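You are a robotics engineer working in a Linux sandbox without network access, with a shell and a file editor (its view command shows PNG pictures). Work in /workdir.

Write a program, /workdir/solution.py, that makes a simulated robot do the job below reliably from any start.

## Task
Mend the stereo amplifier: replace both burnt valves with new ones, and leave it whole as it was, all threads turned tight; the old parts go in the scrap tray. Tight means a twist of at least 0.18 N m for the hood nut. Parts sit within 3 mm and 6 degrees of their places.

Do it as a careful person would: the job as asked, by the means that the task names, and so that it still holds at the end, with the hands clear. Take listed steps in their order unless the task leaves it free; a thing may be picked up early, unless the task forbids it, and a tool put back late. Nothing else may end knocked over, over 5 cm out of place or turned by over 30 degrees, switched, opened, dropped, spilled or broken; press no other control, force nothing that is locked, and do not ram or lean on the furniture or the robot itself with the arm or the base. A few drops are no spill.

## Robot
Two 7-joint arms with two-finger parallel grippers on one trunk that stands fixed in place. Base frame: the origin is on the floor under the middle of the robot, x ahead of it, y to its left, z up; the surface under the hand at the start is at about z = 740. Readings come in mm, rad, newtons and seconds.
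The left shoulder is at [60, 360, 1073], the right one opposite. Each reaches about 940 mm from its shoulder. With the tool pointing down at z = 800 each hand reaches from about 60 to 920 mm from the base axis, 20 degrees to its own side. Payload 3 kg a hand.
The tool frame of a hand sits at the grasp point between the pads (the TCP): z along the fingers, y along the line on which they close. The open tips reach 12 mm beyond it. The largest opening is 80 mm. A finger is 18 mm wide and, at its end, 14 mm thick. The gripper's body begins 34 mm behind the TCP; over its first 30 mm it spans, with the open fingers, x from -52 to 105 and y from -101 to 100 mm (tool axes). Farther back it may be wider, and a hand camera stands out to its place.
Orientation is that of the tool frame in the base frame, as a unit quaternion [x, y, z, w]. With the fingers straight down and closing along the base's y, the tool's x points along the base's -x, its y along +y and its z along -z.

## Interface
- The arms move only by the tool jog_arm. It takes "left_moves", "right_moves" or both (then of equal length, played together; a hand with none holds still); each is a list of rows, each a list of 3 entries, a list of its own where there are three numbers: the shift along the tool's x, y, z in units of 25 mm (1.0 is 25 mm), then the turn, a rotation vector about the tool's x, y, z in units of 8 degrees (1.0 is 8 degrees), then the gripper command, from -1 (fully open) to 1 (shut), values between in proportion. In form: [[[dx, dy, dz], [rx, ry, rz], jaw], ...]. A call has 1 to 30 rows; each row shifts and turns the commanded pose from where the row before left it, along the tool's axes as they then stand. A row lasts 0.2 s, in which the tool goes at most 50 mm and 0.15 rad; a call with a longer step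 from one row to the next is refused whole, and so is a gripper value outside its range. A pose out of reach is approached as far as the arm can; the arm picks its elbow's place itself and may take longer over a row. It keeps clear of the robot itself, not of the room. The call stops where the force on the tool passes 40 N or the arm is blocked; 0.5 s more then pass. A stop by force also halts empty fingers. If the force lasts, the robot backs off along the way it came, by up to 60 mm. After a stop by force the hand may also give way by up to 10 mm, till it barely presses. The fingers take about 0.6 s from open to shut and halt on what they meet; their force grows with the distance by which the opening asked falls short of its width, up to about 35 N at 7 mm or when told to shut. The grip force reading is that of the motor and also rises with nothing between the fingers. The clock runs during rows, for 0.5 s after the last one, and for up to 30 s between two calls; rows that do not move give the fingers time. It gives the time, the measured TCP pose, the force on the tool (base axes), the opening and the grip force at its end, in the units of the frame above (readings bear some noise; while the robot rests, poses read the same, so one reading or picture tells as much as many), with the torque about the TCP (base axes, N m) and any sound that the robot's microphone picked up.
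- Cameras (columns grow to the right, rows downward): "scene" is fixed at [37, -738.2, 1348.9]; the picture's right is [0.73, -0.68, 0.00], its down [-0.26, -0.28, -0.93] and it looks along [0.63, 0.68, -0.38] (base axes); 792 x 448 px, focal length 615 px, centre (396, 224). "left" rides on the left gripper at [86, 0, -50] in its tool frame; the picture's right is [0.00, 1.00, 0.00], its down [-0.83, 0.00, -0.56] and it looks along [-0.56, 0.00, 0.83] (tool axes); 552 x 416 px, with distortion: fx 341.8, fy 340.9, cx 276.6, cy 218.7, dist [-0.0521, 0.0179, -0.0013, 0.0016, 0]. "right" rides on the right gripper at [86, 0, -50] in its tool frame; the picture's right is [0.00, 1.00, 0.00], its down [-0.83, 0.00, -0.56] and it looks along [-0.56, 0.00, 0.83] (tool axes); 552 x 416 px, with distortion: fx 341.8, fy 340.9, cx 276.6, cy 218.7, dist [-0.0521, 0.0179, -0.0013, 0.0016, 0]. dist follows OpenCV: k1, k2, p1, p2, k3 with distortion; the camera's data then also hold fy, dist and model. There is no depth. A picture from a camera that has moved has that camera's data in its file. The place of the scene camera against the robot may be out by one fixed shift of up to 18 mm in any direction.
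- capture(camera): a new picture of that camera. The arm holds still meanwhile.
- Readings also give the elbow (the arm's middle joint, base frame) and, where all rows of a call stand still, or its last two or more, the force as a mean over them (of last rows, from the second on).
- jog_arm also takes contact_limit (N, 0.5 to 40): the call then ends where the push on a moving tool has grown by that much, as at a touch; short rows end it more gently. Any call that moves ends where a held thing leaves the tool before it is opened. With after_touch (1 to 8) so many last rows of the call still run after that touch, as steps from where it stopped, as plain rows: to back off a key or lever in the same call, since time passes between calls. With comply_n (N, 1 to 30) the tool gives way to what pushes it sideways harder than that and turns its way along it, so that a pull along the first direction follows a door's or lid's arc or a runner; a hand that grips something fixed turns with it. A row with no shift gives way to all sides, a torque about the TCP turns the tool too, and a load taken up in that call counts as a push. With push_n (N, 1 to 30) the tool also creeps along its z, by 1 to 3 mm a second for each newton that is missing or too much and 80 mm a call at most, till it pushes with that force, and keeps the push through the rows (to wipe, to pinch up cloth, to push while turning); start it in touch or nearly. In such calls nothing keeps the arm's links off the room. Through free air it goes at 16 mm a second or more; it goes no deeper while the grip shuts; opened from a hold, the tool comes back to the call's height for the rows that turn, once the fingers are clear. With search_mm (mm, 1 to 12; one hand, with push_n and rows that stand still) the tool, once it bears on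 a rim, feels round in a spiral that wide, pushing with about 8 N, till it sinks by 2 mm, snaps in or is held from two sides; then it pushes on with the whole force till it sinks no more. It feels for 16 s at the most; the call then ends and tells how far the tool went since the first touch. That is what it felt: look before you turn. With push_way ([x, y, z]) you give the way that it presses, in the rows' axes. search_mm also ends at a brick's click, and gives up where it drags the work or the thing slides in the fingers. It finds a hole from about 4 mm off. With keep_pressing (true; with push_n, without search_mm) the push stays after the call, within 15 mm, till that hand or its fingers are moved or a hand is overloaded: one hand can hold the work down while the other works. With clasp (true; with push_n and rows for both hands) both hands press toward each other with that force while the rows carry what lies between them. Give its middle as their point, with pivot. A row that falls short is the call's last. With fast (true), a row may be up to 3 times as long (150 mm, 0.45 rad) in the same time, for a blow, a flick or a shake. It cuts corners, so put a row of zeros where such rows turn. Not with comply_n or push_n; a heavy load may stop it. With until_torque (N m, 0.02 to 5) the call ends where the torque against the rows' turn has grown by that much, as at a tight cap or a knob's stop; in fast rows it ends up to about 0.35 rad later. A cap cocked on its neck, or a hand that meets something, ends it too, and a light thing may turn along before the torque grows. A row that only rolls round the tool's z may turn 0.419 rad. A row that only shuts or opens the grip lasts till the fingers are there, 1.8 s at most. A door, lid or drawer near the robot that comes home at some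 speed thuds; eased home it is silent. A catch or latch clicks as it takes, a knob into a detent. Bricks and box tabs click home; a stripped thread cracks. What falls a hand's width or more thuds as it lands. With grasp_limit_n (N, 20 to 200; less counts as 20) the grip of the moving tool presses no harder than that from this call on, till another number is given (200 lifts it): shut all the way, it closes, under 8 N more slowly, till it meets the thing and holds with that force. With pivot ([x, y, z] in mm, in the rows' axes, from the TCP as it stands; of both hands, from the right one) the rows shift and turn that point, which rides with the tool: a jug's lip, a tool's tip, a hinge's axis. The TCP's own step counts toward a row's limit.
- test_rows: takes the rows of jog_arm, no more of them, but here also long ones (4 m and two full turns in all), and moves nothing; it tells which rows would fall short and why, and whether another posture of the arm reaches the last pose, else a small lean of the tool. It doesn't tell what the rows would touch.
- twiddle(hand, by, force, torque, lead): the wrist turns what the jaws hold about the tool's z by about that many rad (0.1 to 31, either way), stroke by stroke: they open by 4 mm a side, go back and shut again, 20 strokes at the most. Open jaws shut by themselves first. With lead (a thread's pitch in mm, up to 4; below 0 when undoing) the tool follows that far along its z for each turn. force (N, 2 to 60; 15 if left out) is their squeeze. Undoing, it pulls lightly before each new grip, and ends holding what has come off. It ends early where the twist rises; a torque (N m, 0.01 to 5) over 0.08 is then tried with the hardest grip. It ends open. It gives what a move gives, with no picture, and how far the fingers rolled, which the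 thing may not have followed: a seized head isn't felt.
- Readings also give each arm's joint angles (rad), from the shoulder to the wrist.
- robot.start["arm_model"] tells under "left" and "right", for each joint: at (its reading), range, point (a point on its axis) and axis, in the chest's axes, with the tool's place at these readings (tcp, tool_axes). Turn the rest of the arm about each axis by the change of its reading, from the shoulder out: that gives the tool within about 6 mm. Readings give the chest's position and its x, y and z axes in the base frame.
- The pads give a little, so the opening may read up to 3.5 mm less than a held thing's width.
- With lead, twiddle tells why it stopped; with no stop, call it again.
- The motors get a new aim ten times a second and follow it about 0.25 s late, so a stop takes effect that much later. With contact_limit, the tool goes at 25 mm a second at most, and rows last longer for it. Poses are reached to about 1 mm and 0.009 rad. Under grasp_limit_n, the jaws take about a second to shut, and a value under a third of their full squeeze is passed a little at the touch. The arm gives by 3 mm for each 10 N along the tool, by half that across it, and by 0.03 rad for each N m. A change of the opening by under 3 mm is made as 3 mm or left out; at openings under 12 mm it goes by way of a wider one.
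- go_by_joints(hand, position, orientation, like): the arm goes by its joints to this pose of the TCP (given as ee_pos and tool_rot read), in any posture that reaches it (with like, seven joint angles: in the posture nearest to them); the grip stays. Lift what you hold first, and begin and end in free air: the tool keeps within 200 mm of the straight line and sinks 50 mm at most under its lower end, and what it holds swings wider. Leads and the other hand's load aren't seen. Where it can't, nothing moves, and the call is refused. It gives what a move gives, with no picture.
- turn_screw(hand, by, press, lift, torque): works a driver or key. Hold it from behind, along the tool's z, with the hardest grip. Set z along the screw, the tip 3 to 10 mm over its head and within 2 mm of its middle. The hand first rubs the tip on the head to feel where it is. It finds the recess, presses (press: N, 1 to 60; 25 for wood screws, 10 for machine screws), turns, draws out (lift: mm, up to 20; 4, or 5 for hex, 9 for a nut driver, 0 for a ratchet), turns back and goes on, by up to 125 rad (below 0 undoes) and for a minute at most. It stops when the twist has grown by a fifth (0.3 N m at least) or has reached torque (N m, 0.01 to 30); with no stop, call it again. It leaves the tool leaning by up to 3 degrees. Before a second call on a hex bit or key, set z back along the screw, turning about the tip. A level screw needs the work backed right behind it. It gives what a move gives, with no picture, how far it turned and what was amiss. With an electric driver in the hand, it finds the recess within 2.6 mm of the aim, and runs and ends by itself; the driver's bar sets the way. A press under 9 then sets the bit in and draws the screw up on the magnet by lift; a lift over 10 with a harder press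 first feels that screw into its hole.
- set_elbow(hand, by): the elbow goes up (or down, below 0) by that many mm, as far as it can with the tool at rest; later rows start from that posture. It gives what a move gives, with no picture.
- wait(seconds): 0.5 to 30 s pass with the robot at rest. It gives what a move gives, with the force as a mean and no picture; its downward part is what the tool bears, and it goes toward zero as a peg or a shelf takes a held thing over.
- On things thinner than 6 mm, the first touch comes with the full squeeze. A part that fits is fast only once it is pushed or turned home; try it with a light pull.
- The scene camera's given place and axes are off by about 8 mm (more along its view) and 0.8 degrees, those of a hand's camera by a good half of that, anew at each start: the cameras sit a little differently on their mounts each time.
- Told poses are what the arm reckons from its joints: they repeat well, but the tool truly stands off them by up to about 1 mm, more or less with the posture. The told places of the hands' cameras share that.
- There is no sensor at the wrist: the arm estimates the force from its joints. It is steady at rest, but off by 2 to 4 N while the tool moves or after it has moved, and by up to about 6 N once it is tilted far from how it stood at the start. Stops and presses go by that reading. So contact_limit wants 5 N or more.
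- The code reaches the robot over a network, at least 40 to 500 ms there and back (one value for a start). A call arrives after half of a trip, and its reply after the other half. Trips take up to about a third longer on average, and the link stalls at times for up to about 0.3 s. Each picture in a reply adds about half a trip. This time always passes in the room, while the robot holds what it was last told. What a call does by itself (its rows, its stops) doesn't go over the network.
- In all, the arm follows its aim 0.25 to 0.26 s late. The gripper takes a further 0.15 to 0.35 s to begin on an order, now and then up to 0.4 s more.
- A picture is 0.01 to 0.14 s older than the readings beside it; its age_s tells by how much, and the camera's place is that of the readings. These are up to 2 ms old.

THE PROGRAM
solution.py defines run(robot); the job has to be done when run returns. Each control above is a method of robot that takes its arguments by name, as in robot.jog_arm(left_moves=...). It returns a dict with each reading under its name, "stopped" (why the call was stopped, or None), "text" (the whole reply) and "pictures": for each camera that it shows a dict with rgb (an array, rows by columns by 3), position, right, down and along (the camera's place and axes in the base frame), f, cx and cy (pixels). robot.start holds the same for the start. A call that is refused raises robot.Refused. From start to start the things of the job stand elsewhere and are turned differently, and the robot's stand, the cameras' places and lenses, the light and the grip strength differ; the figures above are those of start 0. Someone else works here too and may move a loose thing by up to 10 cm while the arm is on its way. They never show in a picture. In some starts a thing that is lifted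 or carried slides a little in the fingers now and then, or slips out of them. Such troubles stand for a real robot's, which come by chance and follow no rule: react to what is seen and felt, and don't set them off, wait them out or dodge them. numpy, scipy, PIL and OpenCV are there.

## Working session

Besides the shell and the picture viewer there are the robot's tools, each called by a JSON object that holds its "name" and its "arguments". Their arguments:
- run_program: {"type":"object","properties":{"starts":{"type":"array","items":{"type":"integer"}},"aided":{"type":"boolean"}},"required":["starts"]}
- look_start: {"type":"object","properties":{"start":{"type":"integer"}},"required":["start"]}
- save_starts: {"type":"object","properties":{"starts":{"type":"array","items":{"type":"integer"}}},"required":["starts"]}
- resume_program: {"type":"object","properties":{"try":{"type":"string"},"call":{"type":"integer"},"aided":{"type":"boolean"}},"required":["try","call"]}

Start 0 reads:
time_s: 0.0
left_ee_pos: [603.9, 334.5, 1078.4]
left_tool_rot: [0.0, 1.0, 0.0, 0.0]
left_ft_force: [0.0, 0.0, 0.0]
left_wrist_torque: [0.0, 0.0, 0.0]
left_width: 80.2
left_gripper_force: 0.1
left_joint angles: [0.044, -0.014, 0.005, 2.066, 0.0, 1.089, 0.047]
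left_elbow: [138.0, 356.0, 1390.0]
right_ee_pos: [650.1, -171.2, 1108.0]
right_tool_rot: [0.0, 1.0, 0.0, 0.0]
right_ft_force: [0.0, 0.0, 0.0]
right_wrist_torque: [0.0, 0.0, 0.0]
right_width: 80.2
right_gripper_force: 0.1
right_joint angles: [0.222, 0.195, 0.096, 1.721, -0.019, 1.227, 0.321]
right_elbow: [197.1, -321.0, 1367.1]
chest position: [0.0, 0.1, 1073.0]
chest axes: [[1.0, 0.0004, 0.0], [-0.0004, 1.0, 0.0], [0.0, 0.0, 1.0]]
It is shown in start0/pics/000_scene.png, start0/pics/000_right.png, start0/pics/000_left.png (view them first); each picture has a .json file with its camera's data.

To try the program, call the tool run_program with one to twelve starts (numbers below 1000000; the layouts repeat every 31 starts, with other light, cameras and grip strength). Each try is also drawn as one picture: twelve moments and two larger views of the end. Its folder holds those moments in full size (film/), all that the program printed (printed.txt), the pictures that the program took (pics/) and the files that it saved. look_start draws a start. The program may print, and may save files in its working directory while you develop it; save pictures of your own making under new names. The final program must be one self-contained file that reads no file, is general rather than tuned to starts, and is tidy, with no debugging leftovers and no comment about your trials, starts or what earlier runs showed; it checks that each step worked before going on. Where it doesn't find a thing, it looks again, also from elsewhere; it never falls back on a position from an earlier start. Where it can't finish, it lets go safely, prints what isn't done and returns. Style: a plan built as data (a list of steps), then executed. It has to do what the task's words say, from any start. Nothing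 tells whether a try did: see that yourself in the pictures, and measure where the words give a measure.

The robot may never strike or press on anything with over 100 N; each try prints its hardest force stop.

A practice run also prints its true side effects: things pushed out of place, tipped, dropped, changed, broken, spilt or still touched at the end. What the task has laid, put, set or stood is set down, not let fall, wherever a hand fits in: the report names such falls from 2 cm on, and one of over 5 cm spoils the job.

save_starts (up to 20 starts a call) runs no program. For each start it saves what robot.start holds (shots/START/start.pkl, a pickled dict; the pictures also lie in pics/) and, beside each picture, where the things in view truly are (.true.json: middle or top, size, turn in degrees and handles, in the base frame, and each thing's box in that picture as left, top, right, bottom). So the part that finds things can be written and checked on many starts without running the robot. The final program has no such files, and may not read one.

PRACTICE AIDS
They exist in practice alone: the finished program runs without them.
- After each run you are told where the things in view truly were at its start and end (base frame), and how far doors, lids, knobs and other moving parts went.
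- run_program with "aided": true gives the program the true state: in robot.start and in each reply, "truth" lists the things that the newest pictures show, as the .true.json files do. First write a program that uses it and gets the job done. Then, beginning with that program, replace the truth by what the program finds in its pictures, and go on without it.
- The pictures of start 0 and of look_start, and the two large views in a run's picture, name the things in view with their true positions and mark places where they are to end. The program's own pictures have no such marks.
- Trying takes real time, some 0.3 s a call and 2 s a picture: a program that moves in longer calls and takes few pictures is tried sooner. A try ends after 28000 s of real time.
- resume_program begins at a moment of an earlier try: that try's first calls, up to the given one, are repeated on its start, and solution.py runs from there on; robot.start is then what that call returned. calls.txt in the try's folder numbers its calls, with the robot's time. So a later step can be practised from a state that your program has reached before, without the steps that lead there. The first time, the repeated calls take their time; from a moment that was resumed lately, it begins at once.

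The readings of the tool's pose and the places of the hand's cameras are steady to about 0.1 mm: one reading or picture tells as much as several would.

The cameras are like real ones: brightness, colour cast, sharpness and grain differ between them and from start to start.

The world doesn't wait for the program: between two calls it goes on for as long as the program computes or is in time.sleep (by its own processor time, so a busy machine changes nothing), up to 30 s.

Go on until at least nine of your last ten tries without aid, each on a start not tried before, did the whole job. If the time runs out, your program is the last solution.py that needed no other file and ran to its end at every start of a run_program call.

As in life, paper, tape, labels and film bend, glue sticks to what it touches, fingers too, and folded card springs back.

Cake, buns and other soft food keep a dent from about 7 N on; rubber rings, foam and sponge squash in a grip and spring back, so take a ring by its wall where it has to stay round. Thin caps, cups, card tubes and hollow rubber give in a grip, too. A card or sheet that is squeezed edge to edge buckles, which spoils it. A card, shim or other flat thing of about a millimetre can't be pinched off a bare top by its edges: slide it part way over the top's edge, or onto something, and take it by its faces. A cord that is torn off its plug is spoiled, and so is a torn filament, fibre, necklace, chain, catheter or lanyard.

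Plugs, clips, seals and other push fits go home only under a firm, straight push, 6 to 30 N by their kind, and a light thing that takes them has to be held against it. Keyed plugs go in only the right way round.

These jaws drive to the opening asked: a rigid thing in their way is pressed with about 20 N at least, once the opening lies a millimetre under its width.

```bash
cd /workdir; ls -laR . | head -50; for f in start0/pics/*.json; do echo $f; cat $f; echo; done; nproc; free -g; python3 -c "import cv2, scipy, numpy; print(cv2.__version__, scipy.__version__, numpy.__version__)"; python3 --version
```

```text
.:
total 16
drwxr-xr-x  4 agent agent 4096 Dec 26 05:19 .
drwxr-xr-x 22 root  root  4096 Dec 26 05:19 ..
drwxr-xr-x  2 agent agent 4096 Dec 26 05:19 pics
drwxr-xr-x  3 agent agent 4096 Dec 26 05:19 start0

./pics:
total 8
drwxr-xr-x 2 agent agent 4096 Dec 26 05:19 .
drwxr-xr-x 4 agent agent 4096 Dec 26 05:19 ..

./start0:
total 12
drwxr-xr-x 3 agent agent 4096 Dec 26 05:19 .
drwxr-xr-x 4 agent agent 4096 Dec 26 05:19 ..
drwxr-xr-x 2 agent agent 4096 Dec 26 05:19 pics

./start0/pics:
total 1120
drwxr-xr-x 2 agent agent   4096 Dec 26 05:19 .
drwxr-xr-x 3 agent agent   4096 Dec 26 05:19 ..
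-rw-r--r-- 1 agent agent    271 Jan  1  1970 000_left.json
-rw-r--r-- 1 agent agent 278036 Jan  1  1970 000_left.png
-rw-r--r-- 1 agent agent    273 Jan  1  1970 000_right.json
-rw-r--r-- 1 agent agent 265745 Jan  1  1970 000_right.png
-rw-r--r-- 1 agent agent    195 Jan  1  1970 000_scene.json
-rw-r--r-- 1 agent agent 578722 Jan  1  1970 000_scene.png
start0/pics/000_left.json
{"position": [516.1, 334.0, 1129.4], "right": [0.0001, 1.0, -0.0004], "down": [0.8265, 0.0002, 0.563], "along": [0.563, -0.0004, -0.8265], "f": 341.8, "cx": 276.6, "cy": 218.7, "fy": 340.9, "dist": [-0.0521, 0.0179, -0.0013, 0.0016, 0], "model": "radial", "age_s": 0.028}
start0/pics/000_right.json
{"position": [563.4, -170.7, 1159.1], "right": [-0.0004, 1.0, 0.0001], "down": [0.8266, 0.0002, 0.5627], "along": [0.5627, 0.0002, -0.8267], "f": 341.8, "cx": 276.6, "cy": 218.7, "fy": 340.9, "dist": [-0.0521, 0.0179, -0.0013, 0.0016, 0], "model": "radial", "age_s": 0.046}
start0/pics/000_scene.json
{"position": [37.0, -738.2, 1348.9], "right": [0.7331, -0.6802, 0.0], "down": [-0.2558, -0.2757, -0.9266], "along": [0.6302, 0.6793, -0.376], "f": 615.4, "cx": 396.0, "cy": 224.0, "age_s": 0.095}
2
               total        used        free      shared  buff/cache   available
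Mem:               3           0           3           0           0           3
Swap:              0           0           0
4.12.0 1.16.1 2.3.5
Python 3.13.15
```

View /workdir/start0/pics/000_scene.png

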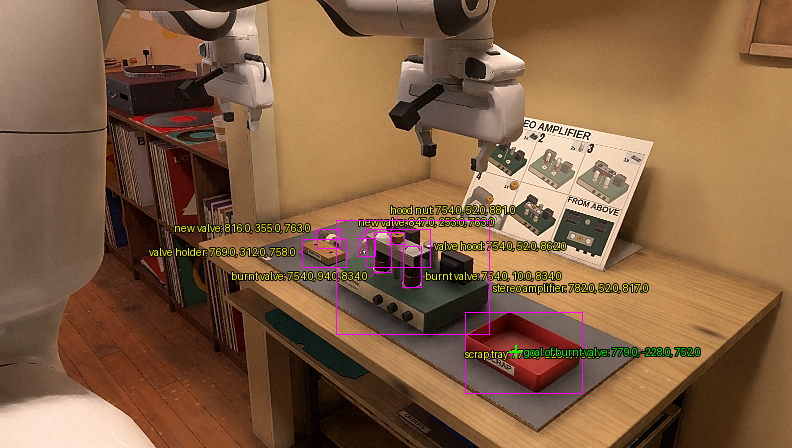

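View /workdir/start0/pics/000_right.png

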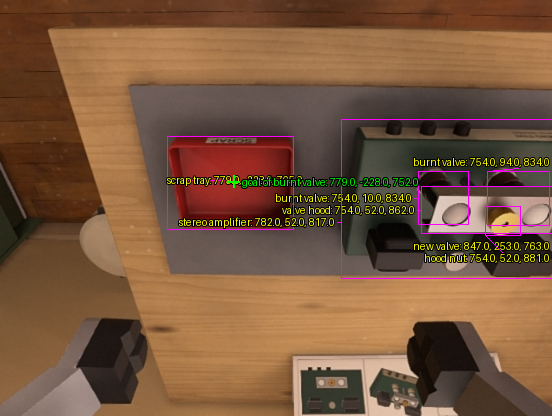

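View /workdir/start0/pics/000_left.png

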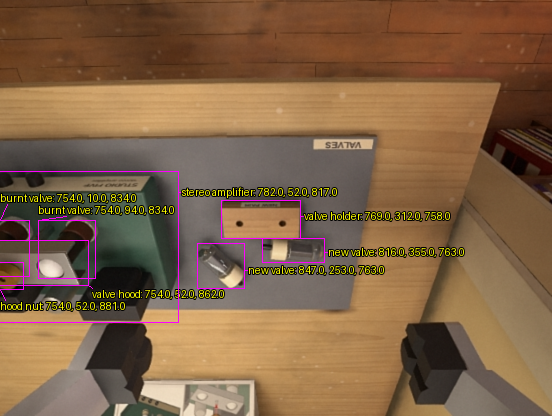

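{"name": "save_starts", "arguments": {"starts": [0,1,2,3,4,5,6,7,8,9,10,11,12,13,14,15,16,17,18,19]}}

```text
shots/0: start.pkl, pics/000_scene.true.json, pics/000_right.true.json, pics/000_left.true.json
shots/1: start.pkl, pics/000_scene.true.json, pics/000_right.true.json, pics/000_left.true.json
shots/2: start.pkl, pics/000_scene.true.json, pics/000_right.true.json, pics/000_left.true.json
shots/3: start.pkl, pics/000_scene.true.json, pics/000_right.true.json, pics/000_left.true.json
shots/4: start.pkl, pics/000_scene.true.json, pics/000_right.true.json, pics/000_left.true.json
shots/5: start.pkl, pics/000_scene.true.json, pics/000_right.true.json, pics/000_left.true.json
shots/6: start.pkl, pics/000_scene.true.json, pics/000_right.true.json, pics/000_left.true.json
shots/7: start.pkl, pics/000_scene.true.json, pics/000_right.true.json, pics/000_left.true.json
shots/8: start.pkl, pics/000_scene.true.json, pics/000_right.true.json, pics/000_left.true.json
shots/9: start.pkl, pics/000_scene.true.json, pics/000_right.true.json, pics/000_left.true.json
shots/10: start.pkl, pics/000_scene.true.json, pics/000_right.true.json, pics/000_left.true.json
shots/11: start.pkl, pics/000_scene.true.json, pics/000_right.true.json, pics/000_left.true.json
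shots/12: start.pkl, pics/000_scene.true.json, pics/000_right.true.json, pics/000_left.true.json
shots/13: start.pkl, pics/000_scene.true.json, pics/000_right.true.json, pics/000_left.true.json
shots/14: start.pkl, pics/000_scene.true.json, pics/000_right.true.json, pics/000_left.true.json
shots/15: start.pkl, pics/000_scene.true.json, pics/000_right.true.json, pics/000_left.true.json
shots/16: start.pkl, pics/000_scene.true.json, pics/000_right.true.json, pics/000_left.true.json
shots/17: start.pkl, pics/000_scene.true.json, pics/000_right.true.json, pics/000_left.true.json
shots/18: start.pkl, pics/000_scene.true.json, pics/000_right.true.json, pics/000_left.true.json
shots/19: start.pkl, pics/000_scene.true.json, pics/000_right.true.json, pics/000_left.true.json
```

```bash
cd /workdir; ls -R shots | head -40; for f in $(find shots/0 -name '*.true.json'); do echo $f; cat $f; echo; done
```

```text
shots:
0
1
10
11
12
13
14
15
16
17
18
19
2
3
4
5
6
7
8
9

shots/0:
pics
start.pkl

shots/0/pics:
000_left.json
000_left.png
000_left.true.json
000_right.json
000_right.png
000_right.true.json
000_scene.json
000_scene.png
000_scene.true.json

shots/1:
pics
start.pkl
shots/0/pics/000_scene.true.json
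{"time_s": 0.0, "things": [{"name": "valve hood", "centre": [754.0, 52.0, 862.0], "size": [132.0, 44.0, 21.0], "yaw": -90.0, "tilt": 0, "foot_top_z": [852.0, 873.0], "box": [366, 229, 430, 267]}, {"name": "new valve", "centre": [816.0, 355.0, 763.0], "size": [32.0, 32.0, 88.0], "yaw": 1.0, "tilt": 92, "foot_top_z": [743.0, 784.0], "box": [317, 229, 341, 248]}, {"name": "new valve", "centre": [847.0, 253.0, 763.0], "size": [32.0, 32.0, 88.0], "yaw": 138.0, "tilt": 92, "foot_top_z": [743.0, 784.0], "box": [358, 238, 375, 256]}, {"name": "hood nut", "centre": [754.0, 52.0, 881.0], "size": [27.0, 27.0, 16.0], "yaw": -90.0, "tilt": 0, "foot_top_z": [873.0, 889.0], "box": [390, 232, 404, 244]}, {"name": "burnt valve", "centre": [754.0, 94.0, 834.0], "size": [32.0, 32.0, 88.0], "yaw": -90.0, "tilt": 0, "foot_top_z": [790.0, 878.0], "box": [374, 232, 391, 272]}, {"name": "burnt valve", "centre": [754.0, 10.0, 834.0], "size": [32.0, 32.0, 88.0], "yaw": -90.0, "tilt": 0, "foot_top_z": [790.0, 878.0], "box": [403, 246, 421, 287]}, {"name": "scrap", "top": [779.0, -228.0, 752.0], "size": [144.0, 114.0], "yaw": -90.0}, {"name": "valve holder", "centre": [769.0, 312.0, 758.0], "size": [100.0, 48.0, 20.0], "yaw": -90.0, "tilt": 0, "foot_top_z": [748.0, 768.0], "box": [302, 239, 346, 267]}, {"name": "scrap tray", "centre": [779.0, -228.0, 765.0], "size": [150.0, 120.0, 35.0], "yaw": -90.0, "tilt": 0, "foot_top_z": [748.0, 783.0], "box": [465, 312, 582, 393]}, {"name": "stereo amplifier", "centre": [782.0, 52.0, 817.0], "size": [260.0, 183.0, 138.0], "yaw": -90.0, "tilt": 0, "foot_top_z": [748.0, 886.0], "box": [336, 220, 489, 334]}]}
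shots/0/pics/000_right.true.json
{"time_s": 0.0, "things": [{"name": "valve hood", "centre": [754.0, 52.0, 862.0], "size": [132.0, 44.0, 21.0], "yaw": -90.0, "tilt": 0, "foot_top_z": [852.0, 873.0], "box": [421, 186, 570, 233]}, {"name": "new valve", "centre": [816.0, 355.0, 763.0], "size": [32.0, 32.0, 88.0], "yaw": 1.0, "tilt": 92, "foot_top_z": [743.0, 784.0]}, {"name": "new valve", "centre": [847.0, 253.0, 763.0], "size": [32.0, 32.0, 88.0], "yaw": 138.0, "tilt": 92, "foot_top_z": [743.0, 784.0], "box": [554, 204, 571, 249]}, {"name": "hood nut", "centre": [754.0, 52.0, 881.0], "size": [27.0, 27.0, 16.0], "yaw": -90.0, "tilt": 0, "foot_top_z": [873.0, 889.0], "box": [485, 206, 520, 235]}, {"name": "burnt valve", "centre": [754.0, 94.0, 834.0], "size": [32.0, 32.0, 88.0], "yaw": -90.0, "tilt": 0, "foot_top_z": [790.0, 878.0], "box": [487, 171, 549, 225]}, {"name": "burnt valve", "centre": [754.0, 10.0, 834.0], "size": [32.0, 32.0, 88.0], "yaw": -90.0, "tilt": 0, "foot_top_z": [790.0, 878.0], "box": [418, 171, 468, 224]}, {"name": "scrap", "top": [779.0, -228.0, 752.0], "size": [144.0, 114.0], "yaw": -90.0}, {"name": "valve holder", "centre": [769.0, 312.0, 758.0], "size": [100.0, 48.0, 20.0], "yaw": -90.0, "tilt": 0, "foot_top_z": [748.0, 768.0]}, {"name": "scrap tray", "centre": [779.0, -228.0, 765.0], "size": [150.0, 120.0, 35.0], "yaw": -90.0, "tilt": 0, "foot_top_z": [748.0, 783.0], "box": [167, 136, 293, 229]}, {"name": "stereo amplifier", "centre": [782.0, 52.0, 817.0], "size": [260.0, 183.0, 138.0], "yaw": -90.0, "tilt": 0, "foot_top_z": [748.0, 886.0], "box": [341, 119, 571, 278]}]}
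shots/0/pics/000_left.true.json
{"time_s": 0.0, "things": [{"name": "valve hood", "centre": [754.0, 52.0, 862.0], "size": [132.0, 44.0, 21.0], "yaw": -90.0, "tilt": 0, "foot_top_z": [852.0, 873.0], "box": [-15, 240, 88, 285]}, {"name": "new valve", "centre": [816.0, 355.0, 763.0], "size": [32.0, 32.0, 88.0], "yaw": 1.0, "tilt": 92, "foot_top_z": [743.0, 784.0], "box": [262, 238, 324, 262]}, {"name": "new valve", "centre": [847.0, 253.0, 763.0], "size": [32.0, 32.0, 88.0], "yaw": 138.0, "tilt": 92, "foot_top_z": [743.0, 784.0], "box": [197, 243, 244, 288]}, {"name": "hood nut", "centre": [754.0, 52.0, 881.0], "size": [27.0, 27.0, 16.0], "yaw": -90.0, "tilt": 0, "foot_top_z": [873.0, 889.0], "box": [-12, 262, 23, 289]}, {"name": "burnt valve", "centre": [754.0, 94.0, 834.0], "size": [32.0, 32.0, 88.0], "yaw": -90.0, "tilt": 0, "foot_top_z": [790.0, 878.0], "box": [38, 220, 95, 278]}, {"name": "burnt valve", "centre": [754.0, 10.0, 834.0], "size": [32.0, 32.0, 88.0], "yaw": -90.0, "tilt": 0, "foot_top_z": [790.0, 878.0], "box": [-15, 220, 29, 276]}, {"name": "scrap", "top": [779.0, -228.0, 752.0], "size": [144.0, 114.0], "yaw": -90.0}, {"name": "valve holder", "centre": [769.0, 312.0, 758.0], "size": [100.0, 48.0, 20.0], "yaw": -90.0, "tilt": 0, "foot_top_z": [748.0, 768.0], "box": [221, 200, 300, 238]}, {"name": "scrap tray", "centre": [779.0, -228.0, 765.0], "size": [150.0, 120.0, 35.0], "yaw": -90.0, "tilt": 0, "foot_top_z": [748.0, 783.0]}, {"name": "stereo amplifier", "centre": [782.0, 52.0, 817.0], "size": [260.0, 183.0, 138.0], "yaw": -90.0, "tilt": 0, "foot_top_z": [748.0, 886.0], "box": [-15, 171, 178, 322]}]}
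```

{"name": "save_starts", "arguments": {"starts": [20,21,22,23,24,25,26,27,28,29,30]}}

```text
shots/20: start.pkl, pics/000_scene.true.json, pics/000_right.true.json, pics/000_left.true.json
shots/21: start.pkl, pics/000_scene.true.json, pics/000_right.true.json, pics/000_left.true.json
shots/22: start.pkl, pics/000_scene.true.json, pics/000_right.true.json, pics/000_left.true.json
shots/23: start.pkl, pics/000_scene.true.json, pics/000_right.true.json, pics/000_left.true.json
shots/24: start.pkl, pics/000_scene.true.json, pics/000_right.true.json, pics/000_left.true.json
shots/25: start.pkl, pics/000_scene.true.json, pics/000_right.true.json, pics/000_left.true.json
shots/26: start.pkl, pics/000_scene.true.json, pics/000_right.true.json, pics/000_left.true.json
shots/27: start.pkl, pics/000_scene.true.json, pics/000_right.true.json, pics/000_left.true.json
shots/28: start.pkl, pics/000_scene.true.json, pics/000_right.true.json, pics/000_left.true.json
shots/29: start.pkl, pics/000_scene.true.json, pics/000_right.true.json, pics/000_left.true.json
shots/30: start.pkl, pics/000_scene.true.json, pics/000_right.true.json, pics/000_left.true.json
```

```bash
cd /workdir; mkdir -p v; python3 -c "
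import pickle, numpy as np, cv2, json
d=pickle.load(open('shots/0/start.pkl','rb'))
for k,v in d.items():
    if k=='pictures':
        for c,p in v.items(): print(c,{a:(b if a!='rgb' else b.shape) for a,b in p.items()})
    else: print(k,repr(v))
im=cv2.imread('shots/0/pics/000_scene.png')
cv2.imwrite('v/a.png',cv2.resize(im[100:400,280:680],None,fx=3.5,fy=3.5,interpolation=cv2.INTER_CUBIC))
for s in range(31):
    t=json.load(open(f'shots/{s}/pics/000_scene.true.json'))
    d=pickle.load(open(f'shots/{s}/start.pkl','rb'))
    print(s, d['left_ee_pos'], d['right_ee_pos'], d['pictures']['scene']['position'])
    for x in t['things']:
        if x['name'] in ('new valve','valve holder','scrap tray','stereo amplifier','hood nut','valve hood'): print('    ',x['name'],x['centre'],x['size'],x['yaw'],x['tilt'])
"
```

```text
stopped None
text 'time_s: 0.0\nleft_ee_pos: [603.9, 334.5, 1078.4]\nleft_tool_rot: [0.0, 1.0, 0.0, 0.0]\nleft_ft_force: [0.0, 0.0, 0.0]\nleft_wrist_torque: [0.0, 0.0, 0.0]\nleft_width: 80.2\nleft_gripper_force: 0.1\nleft_joint angles: [0.044, -0.014, 0.005, 2.066, 0.0, 1.089, 0.047]\nleft_elbow: [138.0, 356.0, 1390.0]\nright_ee_pos: [650.1, -171.2, 1108.0]\nright_tool_rot: [0.0, 1.0, 0.0, 0.0]\nright_ft_force: [0.0, 0.0, 0.0]\nright_wrist_torque: [0.0, 0.0, 0.0]\nright_width: 80.2\nright_gripper_force: 0.1\nright_joint angles: [0.222, 0.195, 0.096, 1.721, -0.019, 1.227, 0.321]\nright_elbow: [197.1, -321.0, 1367.1]\nchest position: [0.0, 0.1, 1073.0]\nchest axes: [[1.0, 0.0004, 0.0], [-0.0004, 1.0, 0.0], [0.0, 0.0, 1.0]]'
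time_s 0.0
left_ee_pos [603.9, 334.5, 1078.4]
left_tool_rot [0.0, 1.0, 0.0, 0.0]
left_ft_force [0.0, 0.0, 0.0]
left_wrist_torque [0.0, 0.0, 0.0]
left_width 80.2
left_gripper_force 0.1
left_joint angles [0.044, -0.014, 0.005, 2.066, 0.0, 1.089, 0.047]
left_elbow [138.0, 356.0, 1390.0]
right_ee_pos [650.1, -171.2, 1108.0]
right_tool_rot [0.0, 1.0, 0.0, 0.0]
right_ft_force [0.0, 0.0, 0.0]
right_wrist_torque [0.0, 0.0, 0.0]
right_width 80.2
right_gripper_force 0.1
right_joint angles [0.222, 0.195, 0.096, 1.721, -0.019, 1.227, 0.321]
right_elbow [197.1, -321.0, 1367.1]
chest position [0.0, 0.1, 1073.0]
chest axes [[1.0, 0.0004, 0.0], [-0.0004, 1.0, 0.0], [0.0, 0.0, 1.0]]
scene {'position': array([  37. , -738.2, 1348.9]), 'right': array([ 0.7331, -0.6802,  0.    ]), 'down': array([-0.2558, -0.2757, -0.9266]), 'along': array([ 0.6302,  0.6793, -0.376 ]), 'f': 615.4, 'cx': 396.0, 'cy': 224.0, 'age_s': 0.095, 'rgb': (448, 792, 3)}
right {'position': array([ 563.4, -170.7, 1159.1]), 'right': array([-4.e-04,  1.e+00,  1.e-04]), 'down': array([8.266e-01, 2.000e-04, 5.627e-01]), 'along': array([ 5.627e-01,  2.000e-04, -8.267e-01]), 'f': 341.8, 'cx': 276.6, 'cy': 218.7, 'fy': 340.9, 'dist': array([-0.0521,  0.0179, -0.0013,  0.0016,  0.    ]), 'model': 'radial', 'age_s': 0.046, 'rgb': (416, 552, 3)}
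left {'position': array([ 516.1,  334. , 1129.4]), 'right': array([ 1.e-04,  1.e+00, -4.e-04]), 'down': array([8.265e-01, 2.000e-04, 5.630e-01]), 'along': array([ 5.630e-01, -4.000e-04, -8.265e-01]), 'f': 341.8, 'cx': 276.6, 'cy': 218.7, 'fy': 340.9, 'dist': array([-0.0521,  0.0179, -0.0013,  0.0016,  0.    ]), 'model': 'radial', 'age_s': 0.028, 'rgb': (416, 552, 3)}
arm_model {'left': {'at': [0.04276, -0.01449, 0.00454, 2.06734, -0.00035, 1.08874, 0.04695], 'range': [[-2.86234, 2.86234], [-1.72788, 1.72788], [-2.86234, 2.86234], [0.10472, 3.03687], [-2.86234, 2.86234], [-0.57596, 3.12414], [-3.64774, 2.07694]], 'point': [[60.0, 360.0, 0.0], [60.0, 360.0, 0.0], [55.4, 360.2, 316.0], [137.8, 356.3, 317.2], [515.9, 338.4, 212.3], [515.9, 338.4, 212.3], [603.8, 334.3, 105.3]], 'axis': [[0.0, 0.0, -1.0], [0.0428, 0.9991, 0.0], [0.0145, -0.0006, -0.9999], [0.0473, 0.9989, 0.0001], [-0.8851, 0.0419, 0.4635], [0.0474, 0.9989, 0.0004], [0.0, -0.0004, 1.0]], 'slides': [False, False, False, False, False, False, False], 'tcp': [603.8, 334.3, 5.3], 'tool_axes': [[-1.0, 0.0004, 0.0], [0.0004, 1.0, 0.0004], [0.0, 0.0004, -1.0]]}, 'right': {'at': [0.22148, 0.19583, 0.09582, 1.72055, -0.01885, 1.22627, 0.32184], 'range': [[-2.86234, 2.86234], [-1.72788, 1.72788], [-2.86234, 2.86234], [0.10472, 3.03687], [-2.86234, 2.86234], [-0.57596, 3.12414], [-3.64774, 2.07694]], 'point': [[60.0, -360.0, 0.0], [60.0, -360.0, 0.0], [120.0, -346.5, 310.0], [196.8, -321.1, 294.0], [566.6, -199.4, 241.8], [566.6, -199.4, 241.8], [650.1, -171.5, 134.8]], 'axis': [[0.0, 0.0, 1.0], [-0.2196, 0.9756, 0.0], [0.1899, 0.0427, 0.9809], [-0.3102, 0.9505, 0.0186], [0.8928, 0.298, -0.3379], [-0.3163, 0.9487, 0.0009], [-0.0004, 0.0008, -1.0]], 'slides': [False, False, False, False, False, False, False], 'tcp': [650.0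, -171.4, 34.8], 'tool_axes': [[-1.0, -0.0001, 0.0004], [-0.0001, 1.0, 0.0008], [-0.0004, 0.0008, -1.0]]}}
0 [603.9, 334.5, 1078.4] [650.1, -171.2, 1108.0] [  37.  -738.2 1348.9]
     valve hood [754.0, 52.0, 862.0] [132.0, 44.0, 21.0] -90.0 0
     new valve [816.0, 355.0, 763.0] [32.0, 32.0, 88.0] 1.0 92
     new valve [847.0, 253.0, 763.0] [32.0, 32.0, 88.0] 138.0 92
     hood nut [754.0, 52.0, 881.0] [27.0, 27.0, 16.0] -90.0 0
     valve holder [769.0, 312.0, 758.0] [100.0, 48.0, 20.0] -90.0 0
     scrap tray [779.0, -228.0, 765.0] [150.0, 120.0, 35.0] -90.0 0
     stereo amplifier [782.0, 52.0, 817.0] [260.0, 183.0, 138.0] -90.0 0
1 [627.2, 199.7, 1153.2] [548.7, -279.7, 1099.6] [ 296.8  595.4 1150. ]
     valve hood [654.0, -98.0, 862.0] [132.0, 44.0, 21.0] -90.0 0
     new valve [738.0, 219.0, 764.0] [32.0, 32.0, 88.0] 84.0 92
     new valve [666.0, 72.0, 777.0] [32.0, 32.0, 88.0] 6.0 59
     hood nut [654.0, -98.0, 881.0] [27.0, 27.0, 16.0] -90.0 0
     scrap tray [679.0, -378.0, 765.0] [150.0, 120.0, 35.0] -90.0 0
     stereo amplifier [682.0, -98.0, 817.0] [260.0, 183.0, 138.0] -90.0 0
     valve holder [669.0, 162.0, 758.0] [100.0, 48.0, 20.0] -90.0 0
2 [647.6, 246.3, 1087.4] [625.9, -271.7, 1172.0] [ 303.4  721.4 1191. ]
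     valve hood [554.0, 2.0, 862.0] [132.0, 44.0, 21.0] -90.0 0
     new valve [631.0, 259.0, 764.0] [32.0, 32.0, 88.0] 92.0 92
     new valve [574.0, 189.0, 764.0] [32.0, 32.0, 88.0] 0.0 92
     hood nut [554.0, 2.0, 881.0] [27.0, 27.0, 16.0] -90.0 0
     valve holder [569.0, 262.0, 758.0] [100.0, 48.0, 20.0] -90.0 0
     stereo amplifier [582.0, 2.0, 817.0] [260.0, 183.0, 138.0] -90.0 0
     scrap tray [579.0, -278.0, 765.0] [150.0, 120.0, 35.0] -90.0 0
3 [637.0, 246.5, 1149.4] [579.9, -260.4, 1072.4] [ 118.9 -664.2 1264. ]
     valve hood [604.0, 2.0, 862.0] [132.0, 44.0, 21.0] -90.0 0
     new valve [545.0, 222.0, 764.0] [32.0, 32.0, 88.0] 95.0 92
     new valve [642.0, 192.0, 764.0] [32.0, 32.0, 88.0] 5.0 92
     hood nut [604.0, 2.0, 881.0] [27.0, 27.0, 16.0] -90.0 0
     scrap tray [629.0, -278.0, 765.0] [150.0, 120.0, 35.0] -90.0 0
     valve holder [619.0, 262.0, 758.0] [100.0, 48.0, 20.0] -90.0 0
     stereo amplifier [632.0, 2.0, 817.0] [260.0, 183.0, 138.0] -90.0 0
4 [602.7, 93.3, 1156.2] [468.6, -336.8, 1138.4] [   13.4 -1034.4  1444.5]
     valve hood [604.0, -148.0, 862.0] [132.0, 44.0, 21.0] -90.0 0
     new valve [641.0, 182.0, 764.0] [32.0, 32.0, 88.0] 154.0 92
     new valve [651.0, 44.0, 764.0] [32.0, 32.0, 88.0] -2.0 92
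     hood nut [604.0, -148.0, 881.0] [27.0, 27.0, 16.0] -90.0 0
     valve holder [619.0, 112.0, 758.0] [100.0, 48.0, 20.0] -90.0 0
     scrap tray [629.0, -428.0, 765.0] [150.0, 120.0, 35.0] -90.0 0
     stereo amplifier [632.0, -148.0, 817.0] [260.0, 183.0, 138.0] -90.0 0
5 [569.8, 373.1, 1174.6] [649.6, -155.9, 1128.5] [  13.2  988.9 1453.6]
     valve hood [604.0, 52.0, 862.0] [132.0, 44.0, 21.0] -90.0 0
     new valve [591.0, 392.0, 763.0] [32.0, 32.0, 88.0] 51.0 92
     new valve [672.0, 264.0, 763.0] [32.0, 32.0, 88.0] -35.0 92
     hood nut [604.0, 52.0, 881.0] [27.0, 27.0, 16.0] -90.0 0
     scrap tray [629.0, -228.0, 765.0] [150.0, 120.0, 35.0] -90.0 0
     stereo amplifier [632.0, 52.0, 817.0] [260.0, 183.0, 138.0] -90.0 0
     valve holder [619.0, 312.0, 758.0] [100.0, 48.0, 20.0] -90.0 0
6 [553.8, 192.6, 1152.1] [507.4, -248.3, 1169.6] [ 215.5  711.6 1174.7]
     valve hood [654.0, -48.0, 862.0] [132.0, 44.0, 21.0] -90.0 0
     new valve [599.0, 299.0, 764.0] [32.0, 32.0, 88.0] 124.0 92
     new valve [653.0, 141.0, 764.0] [32.0, 32.0, 88.0] 177.0 92
     hood nut [654.0, -48.0, 881.0] [27.0, 27.0, 16.0] -90.0 0
     valve holder [669.0, 212.0, 758.0] [100.0, 48.0, 20.0] -90.0 0
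7 [515.3, 190.1, 1175.3] [484.8, -264.5, 1127.6] [ 118.8 -684.5 1174.2]
     valve hood [654.0, -48.0, 862.0] [132.0, 44.0, 21.0] -90.0 0
     new valve [605.0, 274.0, 764.0] [32.0, 32.0, 88.0] 85.0 92
     new valve [612.0, 165.0, 764.0] [32.0, 32.0, 88.0] -124.0 92
     hood nut [654.0, -48.0, 881.0] [27.0, 27.0, 16.0] -90.0 0
     scrap tray [679.0, -328.0, 765.0] [150.0, 120.0, 35.0] -90.0 0
     valve holder [669.0, 212.0, 758.0] [100.0, 48.0, 20.0] -90.0 0
8 [576.9, 304.9, 1151.5] [608.7, -196.0, 1127.5] [  98.   955.4 1357.1]
     valve hood [704.0, 2.0, 862.0] [132.0, 44.0, 21.0] -90.0 0
     new valve [714.0, 338.0, 764.0] [32.0, 32.0, 88.0] 10.0 92
     new valve [719.0, 234.0, 798.0] [32.0, 32.0, 88.0] -90.0 0
     hood nut [704.0, 2.0, 881.0] [27.0, 27.0, 16.0] -90.0 0
     scrap tray [729.0, -278.0, 765.0] [150.0, 120.0, 35.0] -90.0 0
     stereo amplifier [732.0, 2.0, 817.0] [260.0, 183.0, 138.0] -90.0 0
     valve holder [719.0, 262.0, 758.0] [100.0, 48.0, 20.0] -90.0 0
9 [547.9, 297.1, 1113.2] [504.4, -214.8, 1128.8] [ 196.   607.2 1238.4]
     valve hood [704.0, 2.0, 862.0] [132.0, 44.0, 21.0] -90.0 0
     new valve [738.0, 360.0, 764.0] [32.0, 32.0, 88.0] 37.0 92
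     new valve [691.0, 167.0, 764.0] [32.0, 32.0, 88.0] 154.0 92
     hood nut [704.0, 2.0, 881.0] [27.0, 27.0, 16.0] -90.0 0
     valve holder [719.0, 262.0, 758.0] [100.0, 48.0, 20.0] -90.0 0
     scrap tray [729.0, -278.0, 765.0] [150.0, 120.0, 35.0] -90.0 0
10 [589.8, 173.5, 1071.4] [524.4, -207.1, 1091.1] [ -45.5 -927.2 1261.2]
     valve hood [704.0, -48.0, 862.0] [132.0, 44.0, 21.0] -90.0 0
     new valve [673.0, 287.0, 764.0] [32.0, 32.0, 88.0] -119.0 92
     new valve [651.0, 136.0, 764.0] [32.0, 32.0, 88.0] -170.0 92
     hood nut [704.0, -48.0, 881.0] [27.0, 27.0, 16.0] -90.0 0
     valve holder [719.0, 212.0, 758.0] [100.0, 48.0, 20.0] -90.0 0
     stereo amplifier [732.0, -48.0, 817.0] [260.0, 183.0, 138.0] -90.0 0
     scrap tray [729.0, -328.0, 765.0] [150.0, 120.0, 35.0] -90.0 0
11 [621.3, 229.4, 1149.7] [466.0, -238.7, 1164.9] [ 287.8  691.5 1248.9]
     valve hood [654.0, -48.0, 862.0] [132.0, 44.0, 21.0] -90.0 0
     new valve [630.0, 286.0, 764.0] [32.0, 32.0, 88.0] 176.0 92
     new valve [714.0, 128.0, 764.0] [32.0, 32.0, 88.0] 142.0 92
     hood nut [654.0, -48.0, 881.0] [27.0, 27.0, 16.0] -90.0 0
     valve holder [669.0, 212.0, 758.0] [100.0, 48.0, 20.0] -90.0 0
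12 [503.6, 285.3, 1081.3] [648.4, -212.7, 1067.9] [  51.5  892.  1435.7]
     valve hood [654.0, 52.0, 862.0] [132.0, 44.0, 21.0] -90.0 0
     new valve [714.0, 345.0, 764.0] [32.0, 32.0, 88.0] -86.0 92
     new valve [747.0, 247.0, 764.0] [32.0, 32.0, 88.0] -162.0 92
     hood nut [654.0, 52.0, 881.0] [27.0, 27.0, 16.0] -90.0 0
     scrap tray [679.0, -228.0, 765.0] [150.0, 120.0, 35.0] -90.0 0
     valve holder [669.0, 312.0, 758.0] [100.0, 48.0, 20.0] -90.0 0
     stereo amplifier [682.0, 52.0, 817.0] [260.0, 183.0, 138.0] -90.0 0
13 [597.6, 237.2, 1070.9] [472.6, -236.0, 1101.0] [  129.8 -1109.9  1269.5]
     valve hood [504.0, -48.0, 862.0] [132.0, 44.0, 21.0] -90.0 0
     new valve [555.0, 308.0, 764.0] [32.0, 32.0, 88.0] -147.0 92
     new valve [450.0, 152.0, 764.0] [32.0, 32.0, 88.0] -42.0 92
     hood nut [504.0, -48.0, 881.0] [27.0, 27.0, 16.0] -90.0 0
     valve holder [519.0, 212.0, 758.0] [100.0, 48.0, 20.0] -90.0 0
     scrap tray [529.0, -328.0, 765.0] [150.0, 120.0, 35.0] -90.0 0
     stereo amplifier [532.0, -48.0, 817.0] [260.0, 183.0, 138.0] -90.0 0
14 [604.2, 309.8, 1103.1] [558.8, -212.3, 1111.9] [  53.9  656.9 1162.4]
     valve hood [604.0, 52.0, 862.0] [132.0, 44.0, 21.0] -90.0 0
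     new valve [504.0, 289.0, 761.0] [32.0, 32.0, 88.0] 138.0 105
     new valve [683.0, 254.0, 763.0] [32.0, 32.0, 88.0] 179.0 92
     hood nut [604.0, 52.0, 881.0] [27.0, 27.0, 16.0] -90.0 0
     valve holder [619.0, 312.0, 758.0] [100.0, 48.0, 20.0] -90.0 0
     scrap tray [629.0, -228.0, 765.0] [150.0, 120.0, 35.0] -90.0 0
     stereo amplifier [632.0, 52.0, 817.0] [260.0, 183.0, 138.0] -90.0 0
15 [612.2, 285.9, 1172.2] [597.1, -280.3, 1154.1] [ 237.   559.2 1267. ]
     valve hood [654.0, -48.0, 862.0] [132.0, 44.0, 21.0] -90.0 0
     new valve [743.0, 272.0, 764.0] [32.0, 32.0, 88.0] -38.0 92
     new valve [628.0, 142.0, 764.0] [32.0, 32.0, 88.0] 110.0 92
     hood nut [654.0, -48.0, 881.0] [27.0, 27.0, 16.0] -90.0 0
     scrap tray [679.0, -328.0, 765.0] [150.0, 120.0, 35.0] -90.0 0
     valve holder [669.0, 212.0, 758.0] [100.0, 48.0, 20.0] -90.0 0
     stereo amplifier [682.0, -48.0, 817.0] [260.0, 183.0, 138.0] -90.0 0
16 [446.1, 257.3, 1090.1] [649.5, -153.6, 1148.1] [ -27.9  645.1 1265.4]
     valve hood [454.0, 2.0, 862.0] [132.0, 44.0, 21.0] -90.0 0
     new valve [469.0, 375.0, 764.0] [32.0, 32.0, 88.0] -46.0 92
     new valve [484.0, 167.0, 764.0] [32.0, 32.0, 88.0] -18.0 92
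     hood nut [454.0, 2.0, 881.0] [27.0, 27.0, 16.0] -90.0 0
     valve holder [469.0, 262.0, 758.0] [100.0, 48.0, 20.0] -90.0 0
     stereo amplifier [482.0, 2.0, 817.0] [260.0, 183.0, 138.0] -90.0 0
     scrap tray [479.0, -278.0, 765.0] [150.0, 120.0, 35.0] -90.0 0
17 [559.3, 312.8, 1138.0] [593.0, -143.1, 1165.2] [ 105.1 1025.8 1374.6]
     valve hood [704.0, 52.0, 862.0] [132.0, 44.0, 21.0] -90.0 0
     new valve [632.0, 333.0, 764.0] [32.0, 32.0, 88.0] 93.0 92
     new valve [794.0, 236.0, 764.0] [32.0, 32.0, 88.0] 169.0 92
     hood nut [704.0, 52.0, 881.0] [27.0, 27.0, 16.0] -90.0 0
     valve holder [719.0, 312.0, 758.0] [100.0, 48.0, 20.0] -90.0 0
     scrap tray [729.0, -228.0, 765.0] [150.0, 120.0, 35.0] -90.0 0
18 [485.0, -16.5, 1141.5] [365.8, -410.9, 1105.6] [ 635.3  392.8 1255.5]
     valve hood [499.0, -426.0, 862.0] [132.0, 44.0, 21.0] -135.0 0
     new valve [698.0, -148.0, 763.0] [32.0, 32.0, 88.0] 112.0 92
     new valve [639.0, -310.0, 763.0] [32.0, 32.0, 88.0] -140.0 92
     hood nut [499.0, -426.0, 881.0] [27.0, 27.0, 16.0] -135.0 0
     stereo amplifier [519.0, -446.0, 817.0] [260.0, 183.0, 138.0] -135.0 0
     scrap tray [319.0, -641.0, 765.0] [150.0, 120.0, 35.0] -135.0 0
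19 [652.2, 239.9, 1151.7] [501.4, -236.7, 1071.0] [ 255.3  749.8 1146.6]
     valve hood [604.0, -48.0, 862.0] [132.0, 44.0, 21.0] -90.0 0
     new valve [599.0, 310.0, 763.0] [32.0, 32.0, 88.0] -68.0 92
     new valve [567.0, 185.0, 763.0] [32.0, 32.0, 88.0] 146.0 92
     hood nut [604.0, -48.0, 881.0] [27.0, 27.0, 16.0] -90.0 0
     scrap tray [629.0, -328.0, 765.0] [150.0, 120.0, 35.0] -90.0 0
     stereo amplifier [632.0, -48.0, 817.0] [260.0, 183.0, 138.0] -90.0 0
     valve holder [619.0, 212.0, 758.0] [100.0, 48.0, 20.0] -90.0 0
20 [485.7, 230.4, 1158.5] [476.5, -224.9, 1092.9] [ 245.9  602.6 1224.2]
     valve hood [754.0, 2.0, 862.0] [132.0, 44.0, 21.0] -90.0 0
     new valve [788.0, 332.0, 764.0] [32.0, 32.0, 88.0] 177.0 92
     new valve [808.0, 205.0, 764.0] [32.0, 32.0, 88.0] 59.0 92
     hood nut [754.0, 2.0, 881.0] [27.0, 27.0, 16.0] -90.0 0
21 [532.9, 260.8, 1079.2] [627.1, -217.6, 1112.8] [  58.5  931.4 1321.8]
     valve hood [654.0, -48.0, 862.0] [132.0, 44.0, 21.0] -90.0 0
     new valve [604.0, 237.0, 764.0] [32.0, 32.0, 88.0] -134.0 92
     new valve [649.0, 121.0, 764.0] [32.0, 32.0, 88.0] -47.0 92
     hood nut [654.0, -48.0, 881.0] [27.0, 27.0, 16.0] -90.0 0
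     valve holder [669.0, 212.0, 758.0] [100.0, 48.0, 20.0] -90.0 0
     scrap tray [679.0, -328.0, 765.0] [150.0, 120.0, 35.0] -90.0 0
     stereo amplifier [682.0, -48.0, 817.0] [260.0, 183.0, 138.0] -90.0 0
22 [548.7, 225.4, 1092.2] [498.3, -153.7, 1135.2] [ 291.3  683.6 1239.8]
     valve hood [654.0, 2.0, 862.0] [132.0, 44.0, 21.0] -90.0 0
     new valve [723.0, 344.0, 764.0] [32.0, 32.0, 88.0] -145.0 92
     new valve [723.0, 178.0, 764.0] [32.0, 32.0, 88.0] -95.0 92
     hood nut [654.0, 2.0, 881.0] [27.0, 27.0, 16.0] -90.0 0
     valve holder [669.0, 262.0, 758.0] [100.0, 48.0, 20.0] -90.0 0
     stereo amplifier [682.0, 2.0, 817.0] [260.0, 183.0, 138.0] -90.0 0
     scrap tray [679.0, -278.0, 765.0] [150.0, 120.0, 35.0] -90.0 0
23 [612.3, 291.5, 1095.2] [557.6, -151.8, 1111.4] [ 198.2  686.3 1179.9]
     valve hood [654.0, 2.0, 862.0] [132.0, 44.0, 21.0] -90.0 0
     new valve [586.0, 240.0, 763.0] [32.0, 32.0, 88.0] 94.0 92
     new valve [722.0, 201.0, 763.0] [32.0, 32.0, 88.0] -85.0 92
     hood nut [654.0, 2.0, 881.0] [27.0, 27.0, 16.0] -90.0 0
     valve holder [669.0, 262.0, 758.0] [100.0, 48.0, 20.0] -90.0 0
     stereo amplifier [682.0, 2.0, 817.0] [260.0, 183.0, 138.0] -90.0 0
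     scrap tray [679.0, -278.0, 765.0] [150.0, 120.0, 35.0] -90.0 0
24 [506.0, 243.9, 1086.3] [561.8, -183.6, 1174.5] [ 204.2 -476.5 1316.4]
     valve hood [704.0, 52.0, 862.0] [132.0, 44.0, 21.0] -90.0 0
     new valve [737.0, 430.0, 763.0] [32.0, 32.0, 88.0] -35.0 92
     new valve [770.0, 248.0, 763.0] [32.0, 32.0, 88.0] -168.0 92
     hood nut [704.0, 52.0, 881.0] [27.0, 27.0, 16.0] -90.0 0
     valve holder [719.0, 312.0, 758.0] [100.0, 48.0, 20.0] -90.0 0
     stereo amplifier [732.0, 52.0, 817.0] [260.0, 183.0, 138.0] -90.0 0
25 [601.3, 333.5, 1102.3] [579.0, -168.3, 1171.6] [ -72.5 -806.4 1395.3]
     valve hood [704.0, 2.0, 862.0] [132.0, 44.0, 21.0] -90.0 0
     new valve [689.0, 331.0, 764.0] [32.0, 32.0, 88.0] 176.0 92
     new valve [748.0, 181.0, 764.0] [32.0, 32.0, 88.0] -180.0 92
     hood nut [704.0, 2.0, 881.0] [27.0, 27.0, 16.0] -90.0 0
     valve holder [719.0, 262.0, 758.0] [100.0, 48.0, 20.0] -90.0 0
26 [515.3, 286.5, 1072.5] [648.6, -226.9, 1120.8] [ 459.7  836.1 1266.2]
     valve hood [754.0, 52.0, 862.0] [132.0, 44.0, 21.0] -90.0 0
     new valve [704.0, 379.0, 764.0] [32.0, 32.0, 88.0] -68.0 92
     new valve [781.0, 223.0, 764.0] [32.0, 32.0, 88.0] -34.0 92
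     hood nut [754.0, 52.0, 881.0] [27.0, 27.0, 16.0] -90.0 0
     scrap tray [779.0, -228.0, 765.0] [150.0, 120.0, 35.0] -90.0 0
     valve holder [769.0, 312.0, 758.0] [100.0, 48.0, 20.0] -90.0 0
27 [439.1, 321.8, 1126.5] [650.5, -92.4, 1122.1] [  43.5  749.  1287.9]
     valve hood [504.0, 52.0, 862.0] [132.0, 44.0, 21.0] -90.0 0
     new valve [436.0, 384.0, 764.0] [32.0, 32.0, 88.0] 110.0 92
     new valve [581.0, 217.0, 764.0] [32.0, 32.0, 88.0] -152.0 92
     hood nut [504.0, 52.0, 881.0] [27.0, 27.0, 16.0] -90.0 0
     valve holder [519.0, 312.0, 758.0] [100.0, 48.0, 20.0] -90.0 0
     stereo amplifier [532.0, 52.0, 817.0] [260.0, 183.0, 138.0] -90.0 0
     scrap tray [529.0, -228.0, 765.0] [150.0, 120.0, 35.0] -90.0 0
28 [570.3, 184.4, 1163.1] [537.7, -277.2, 1167.3] [-112.2 -935.  1325.9]
     valve hood [604.0, -48.0, 862.0] [132.0, 44.0, 21.0] -90.0 0
     new valve [569.0, 312.0, 764.0] [32.0, 32.0, 88.0] -76.0 92
     new valve [677.0, 185.0, 764.0] [32.0, 32.0, 88.0] -120.0 92
     hood nut [604.0, -48.0, 881.0] [27.0, 27.0, 16.0] -90.0 0
     valve holder [619.0, 212.0, 758.0] [100.0, 48.0, 20.0] -90.0 0
     scrap tray [629.0, -328.0, 765.0] [150.0, 120.0, 35.0] -90.0 0
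     stereo amplifier [632.0, -48.0, 817.0] [260.0, 183.0, 138.0] -90.0 0
29 [520.2, 302.3, 1139.8] [565.2, -114.0, 1136.7] [  -5.3 -828.2 1350.1]
     valve hood [604.0, 52.0, 862.0] [132.0, 44.0, 21.0] -90.0 0
     new valve [667.0, 383.0, 767.0] [32.0, 32.0, 88.0] 43.0 98
     new valve [567.0, 222.0, 764.0] [32.0, 32.0, 88.0] -178.0 92
     hood nut [604.0, 52.0, 881.0] [27.0, 27.0, 16.0] -90.0 0
     valve holder [619.0, 312.0, 758.0] [100.0, 48.0, 20.0] -90.0 0
     stereo amplifier [632.0, 52.0, 817.0] [260.0, 183.0, 138.0] -90.0 0
     scrap tray [629.0, -228.0, 765.0] [150.0, 120.0, 35.0] -90.0 0
30 [659.5, 122.9, 1121.2] [560.2, -324.8, 1071.2] [ 380.   582.5 1226.6]
     valve hood [704.0, -148.0, 862.0] [132.0, 44.0, 21.0] -90.0 0
     new valve [795.0, 205.0, 764.0] [32.0, 32.0, 88.0] 60.0 92
     new valve [797.0, 86.0, 764.0] [32.0, 32.0, 88.0] -39.0 92
     hood nut [704.0, -148.0, 881.0] [27.0, 27.0, 16.0] -90.0 0
     valve holder [719.0, 112.0, 758.0] [100.0, 48.0, 20.0] -90.0 0
     scrap tray [729.0, -428.0, 765.0] [150.0, 120.0, 35.0] -90.0 0
     stereo amplifier [732.0, -148.0, 817.0] [260.0, 183.0, 138.0] -90.0 0
```

View /workdir/v/a.png

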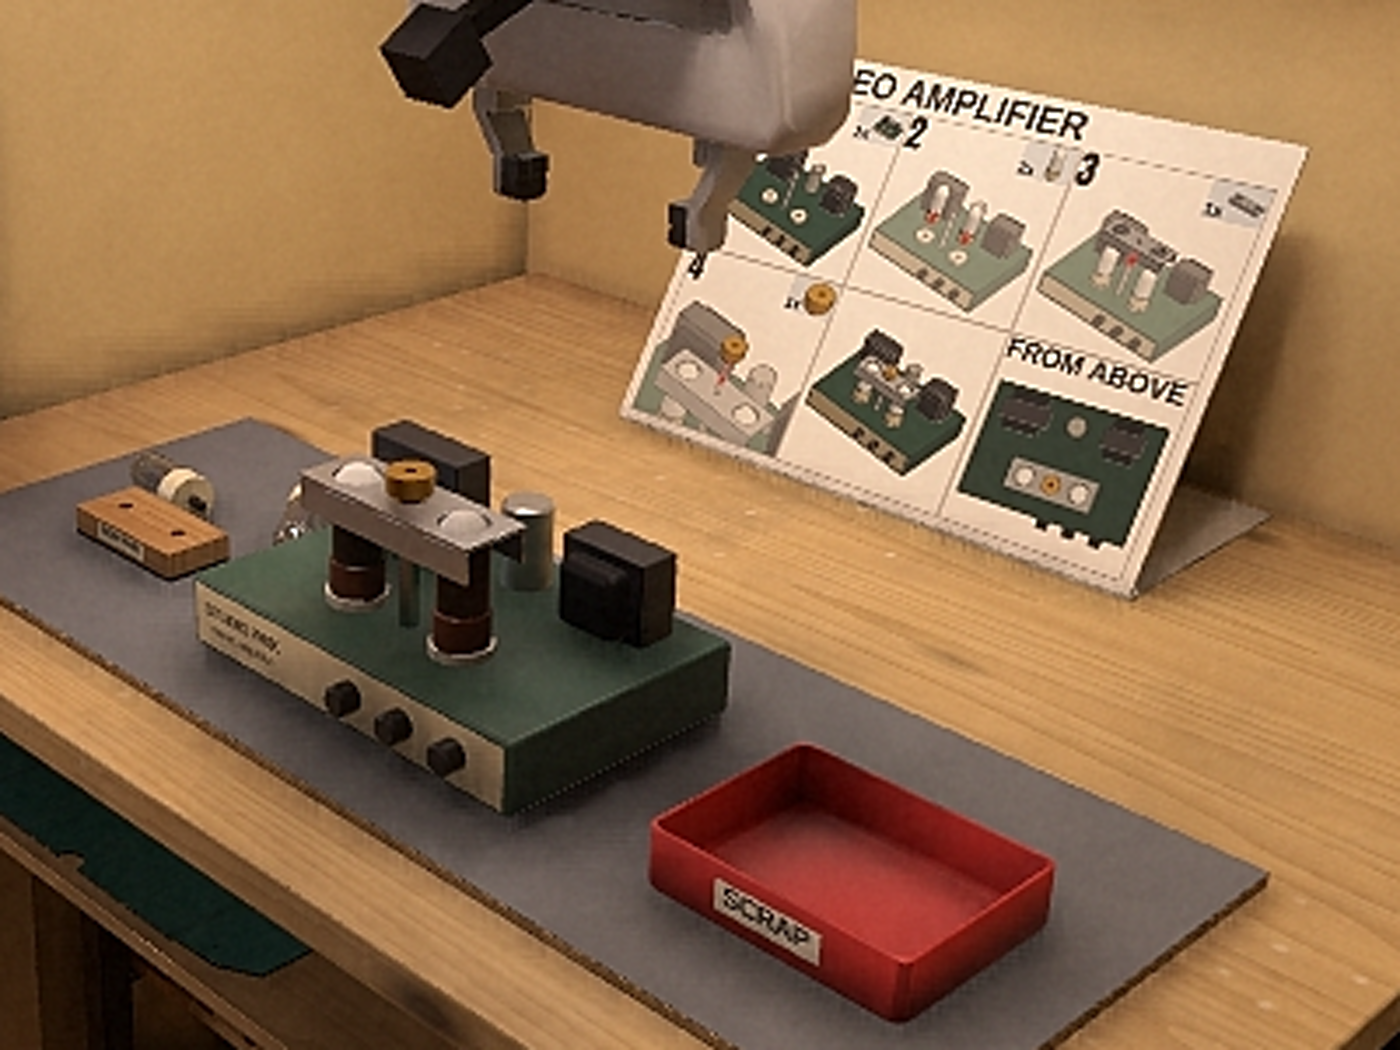

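```bash
cd /workdir; python3 -c "
import numpy as np, cv2
for name,ss in (('m1',range(0,12)),('m2',range(12,24)),('m3',range(24,31))):
    ims=[]
    for s in ss:
        im=cv2.imread(f'shots/{s}/pics/000_left.png'); cv2.putText(im,str(s),(5,30),0,1,(0,255,255),2); ims.append(im)
    while len(ims)%4: ims.append(ims[0]*0)
    cv2.imwrite(f'v/{name}.png',np.vstack([np.hstack(ims[i:i+4]) for i in range(0,len(ims),4)]))
"
```

```text
(no output)
```

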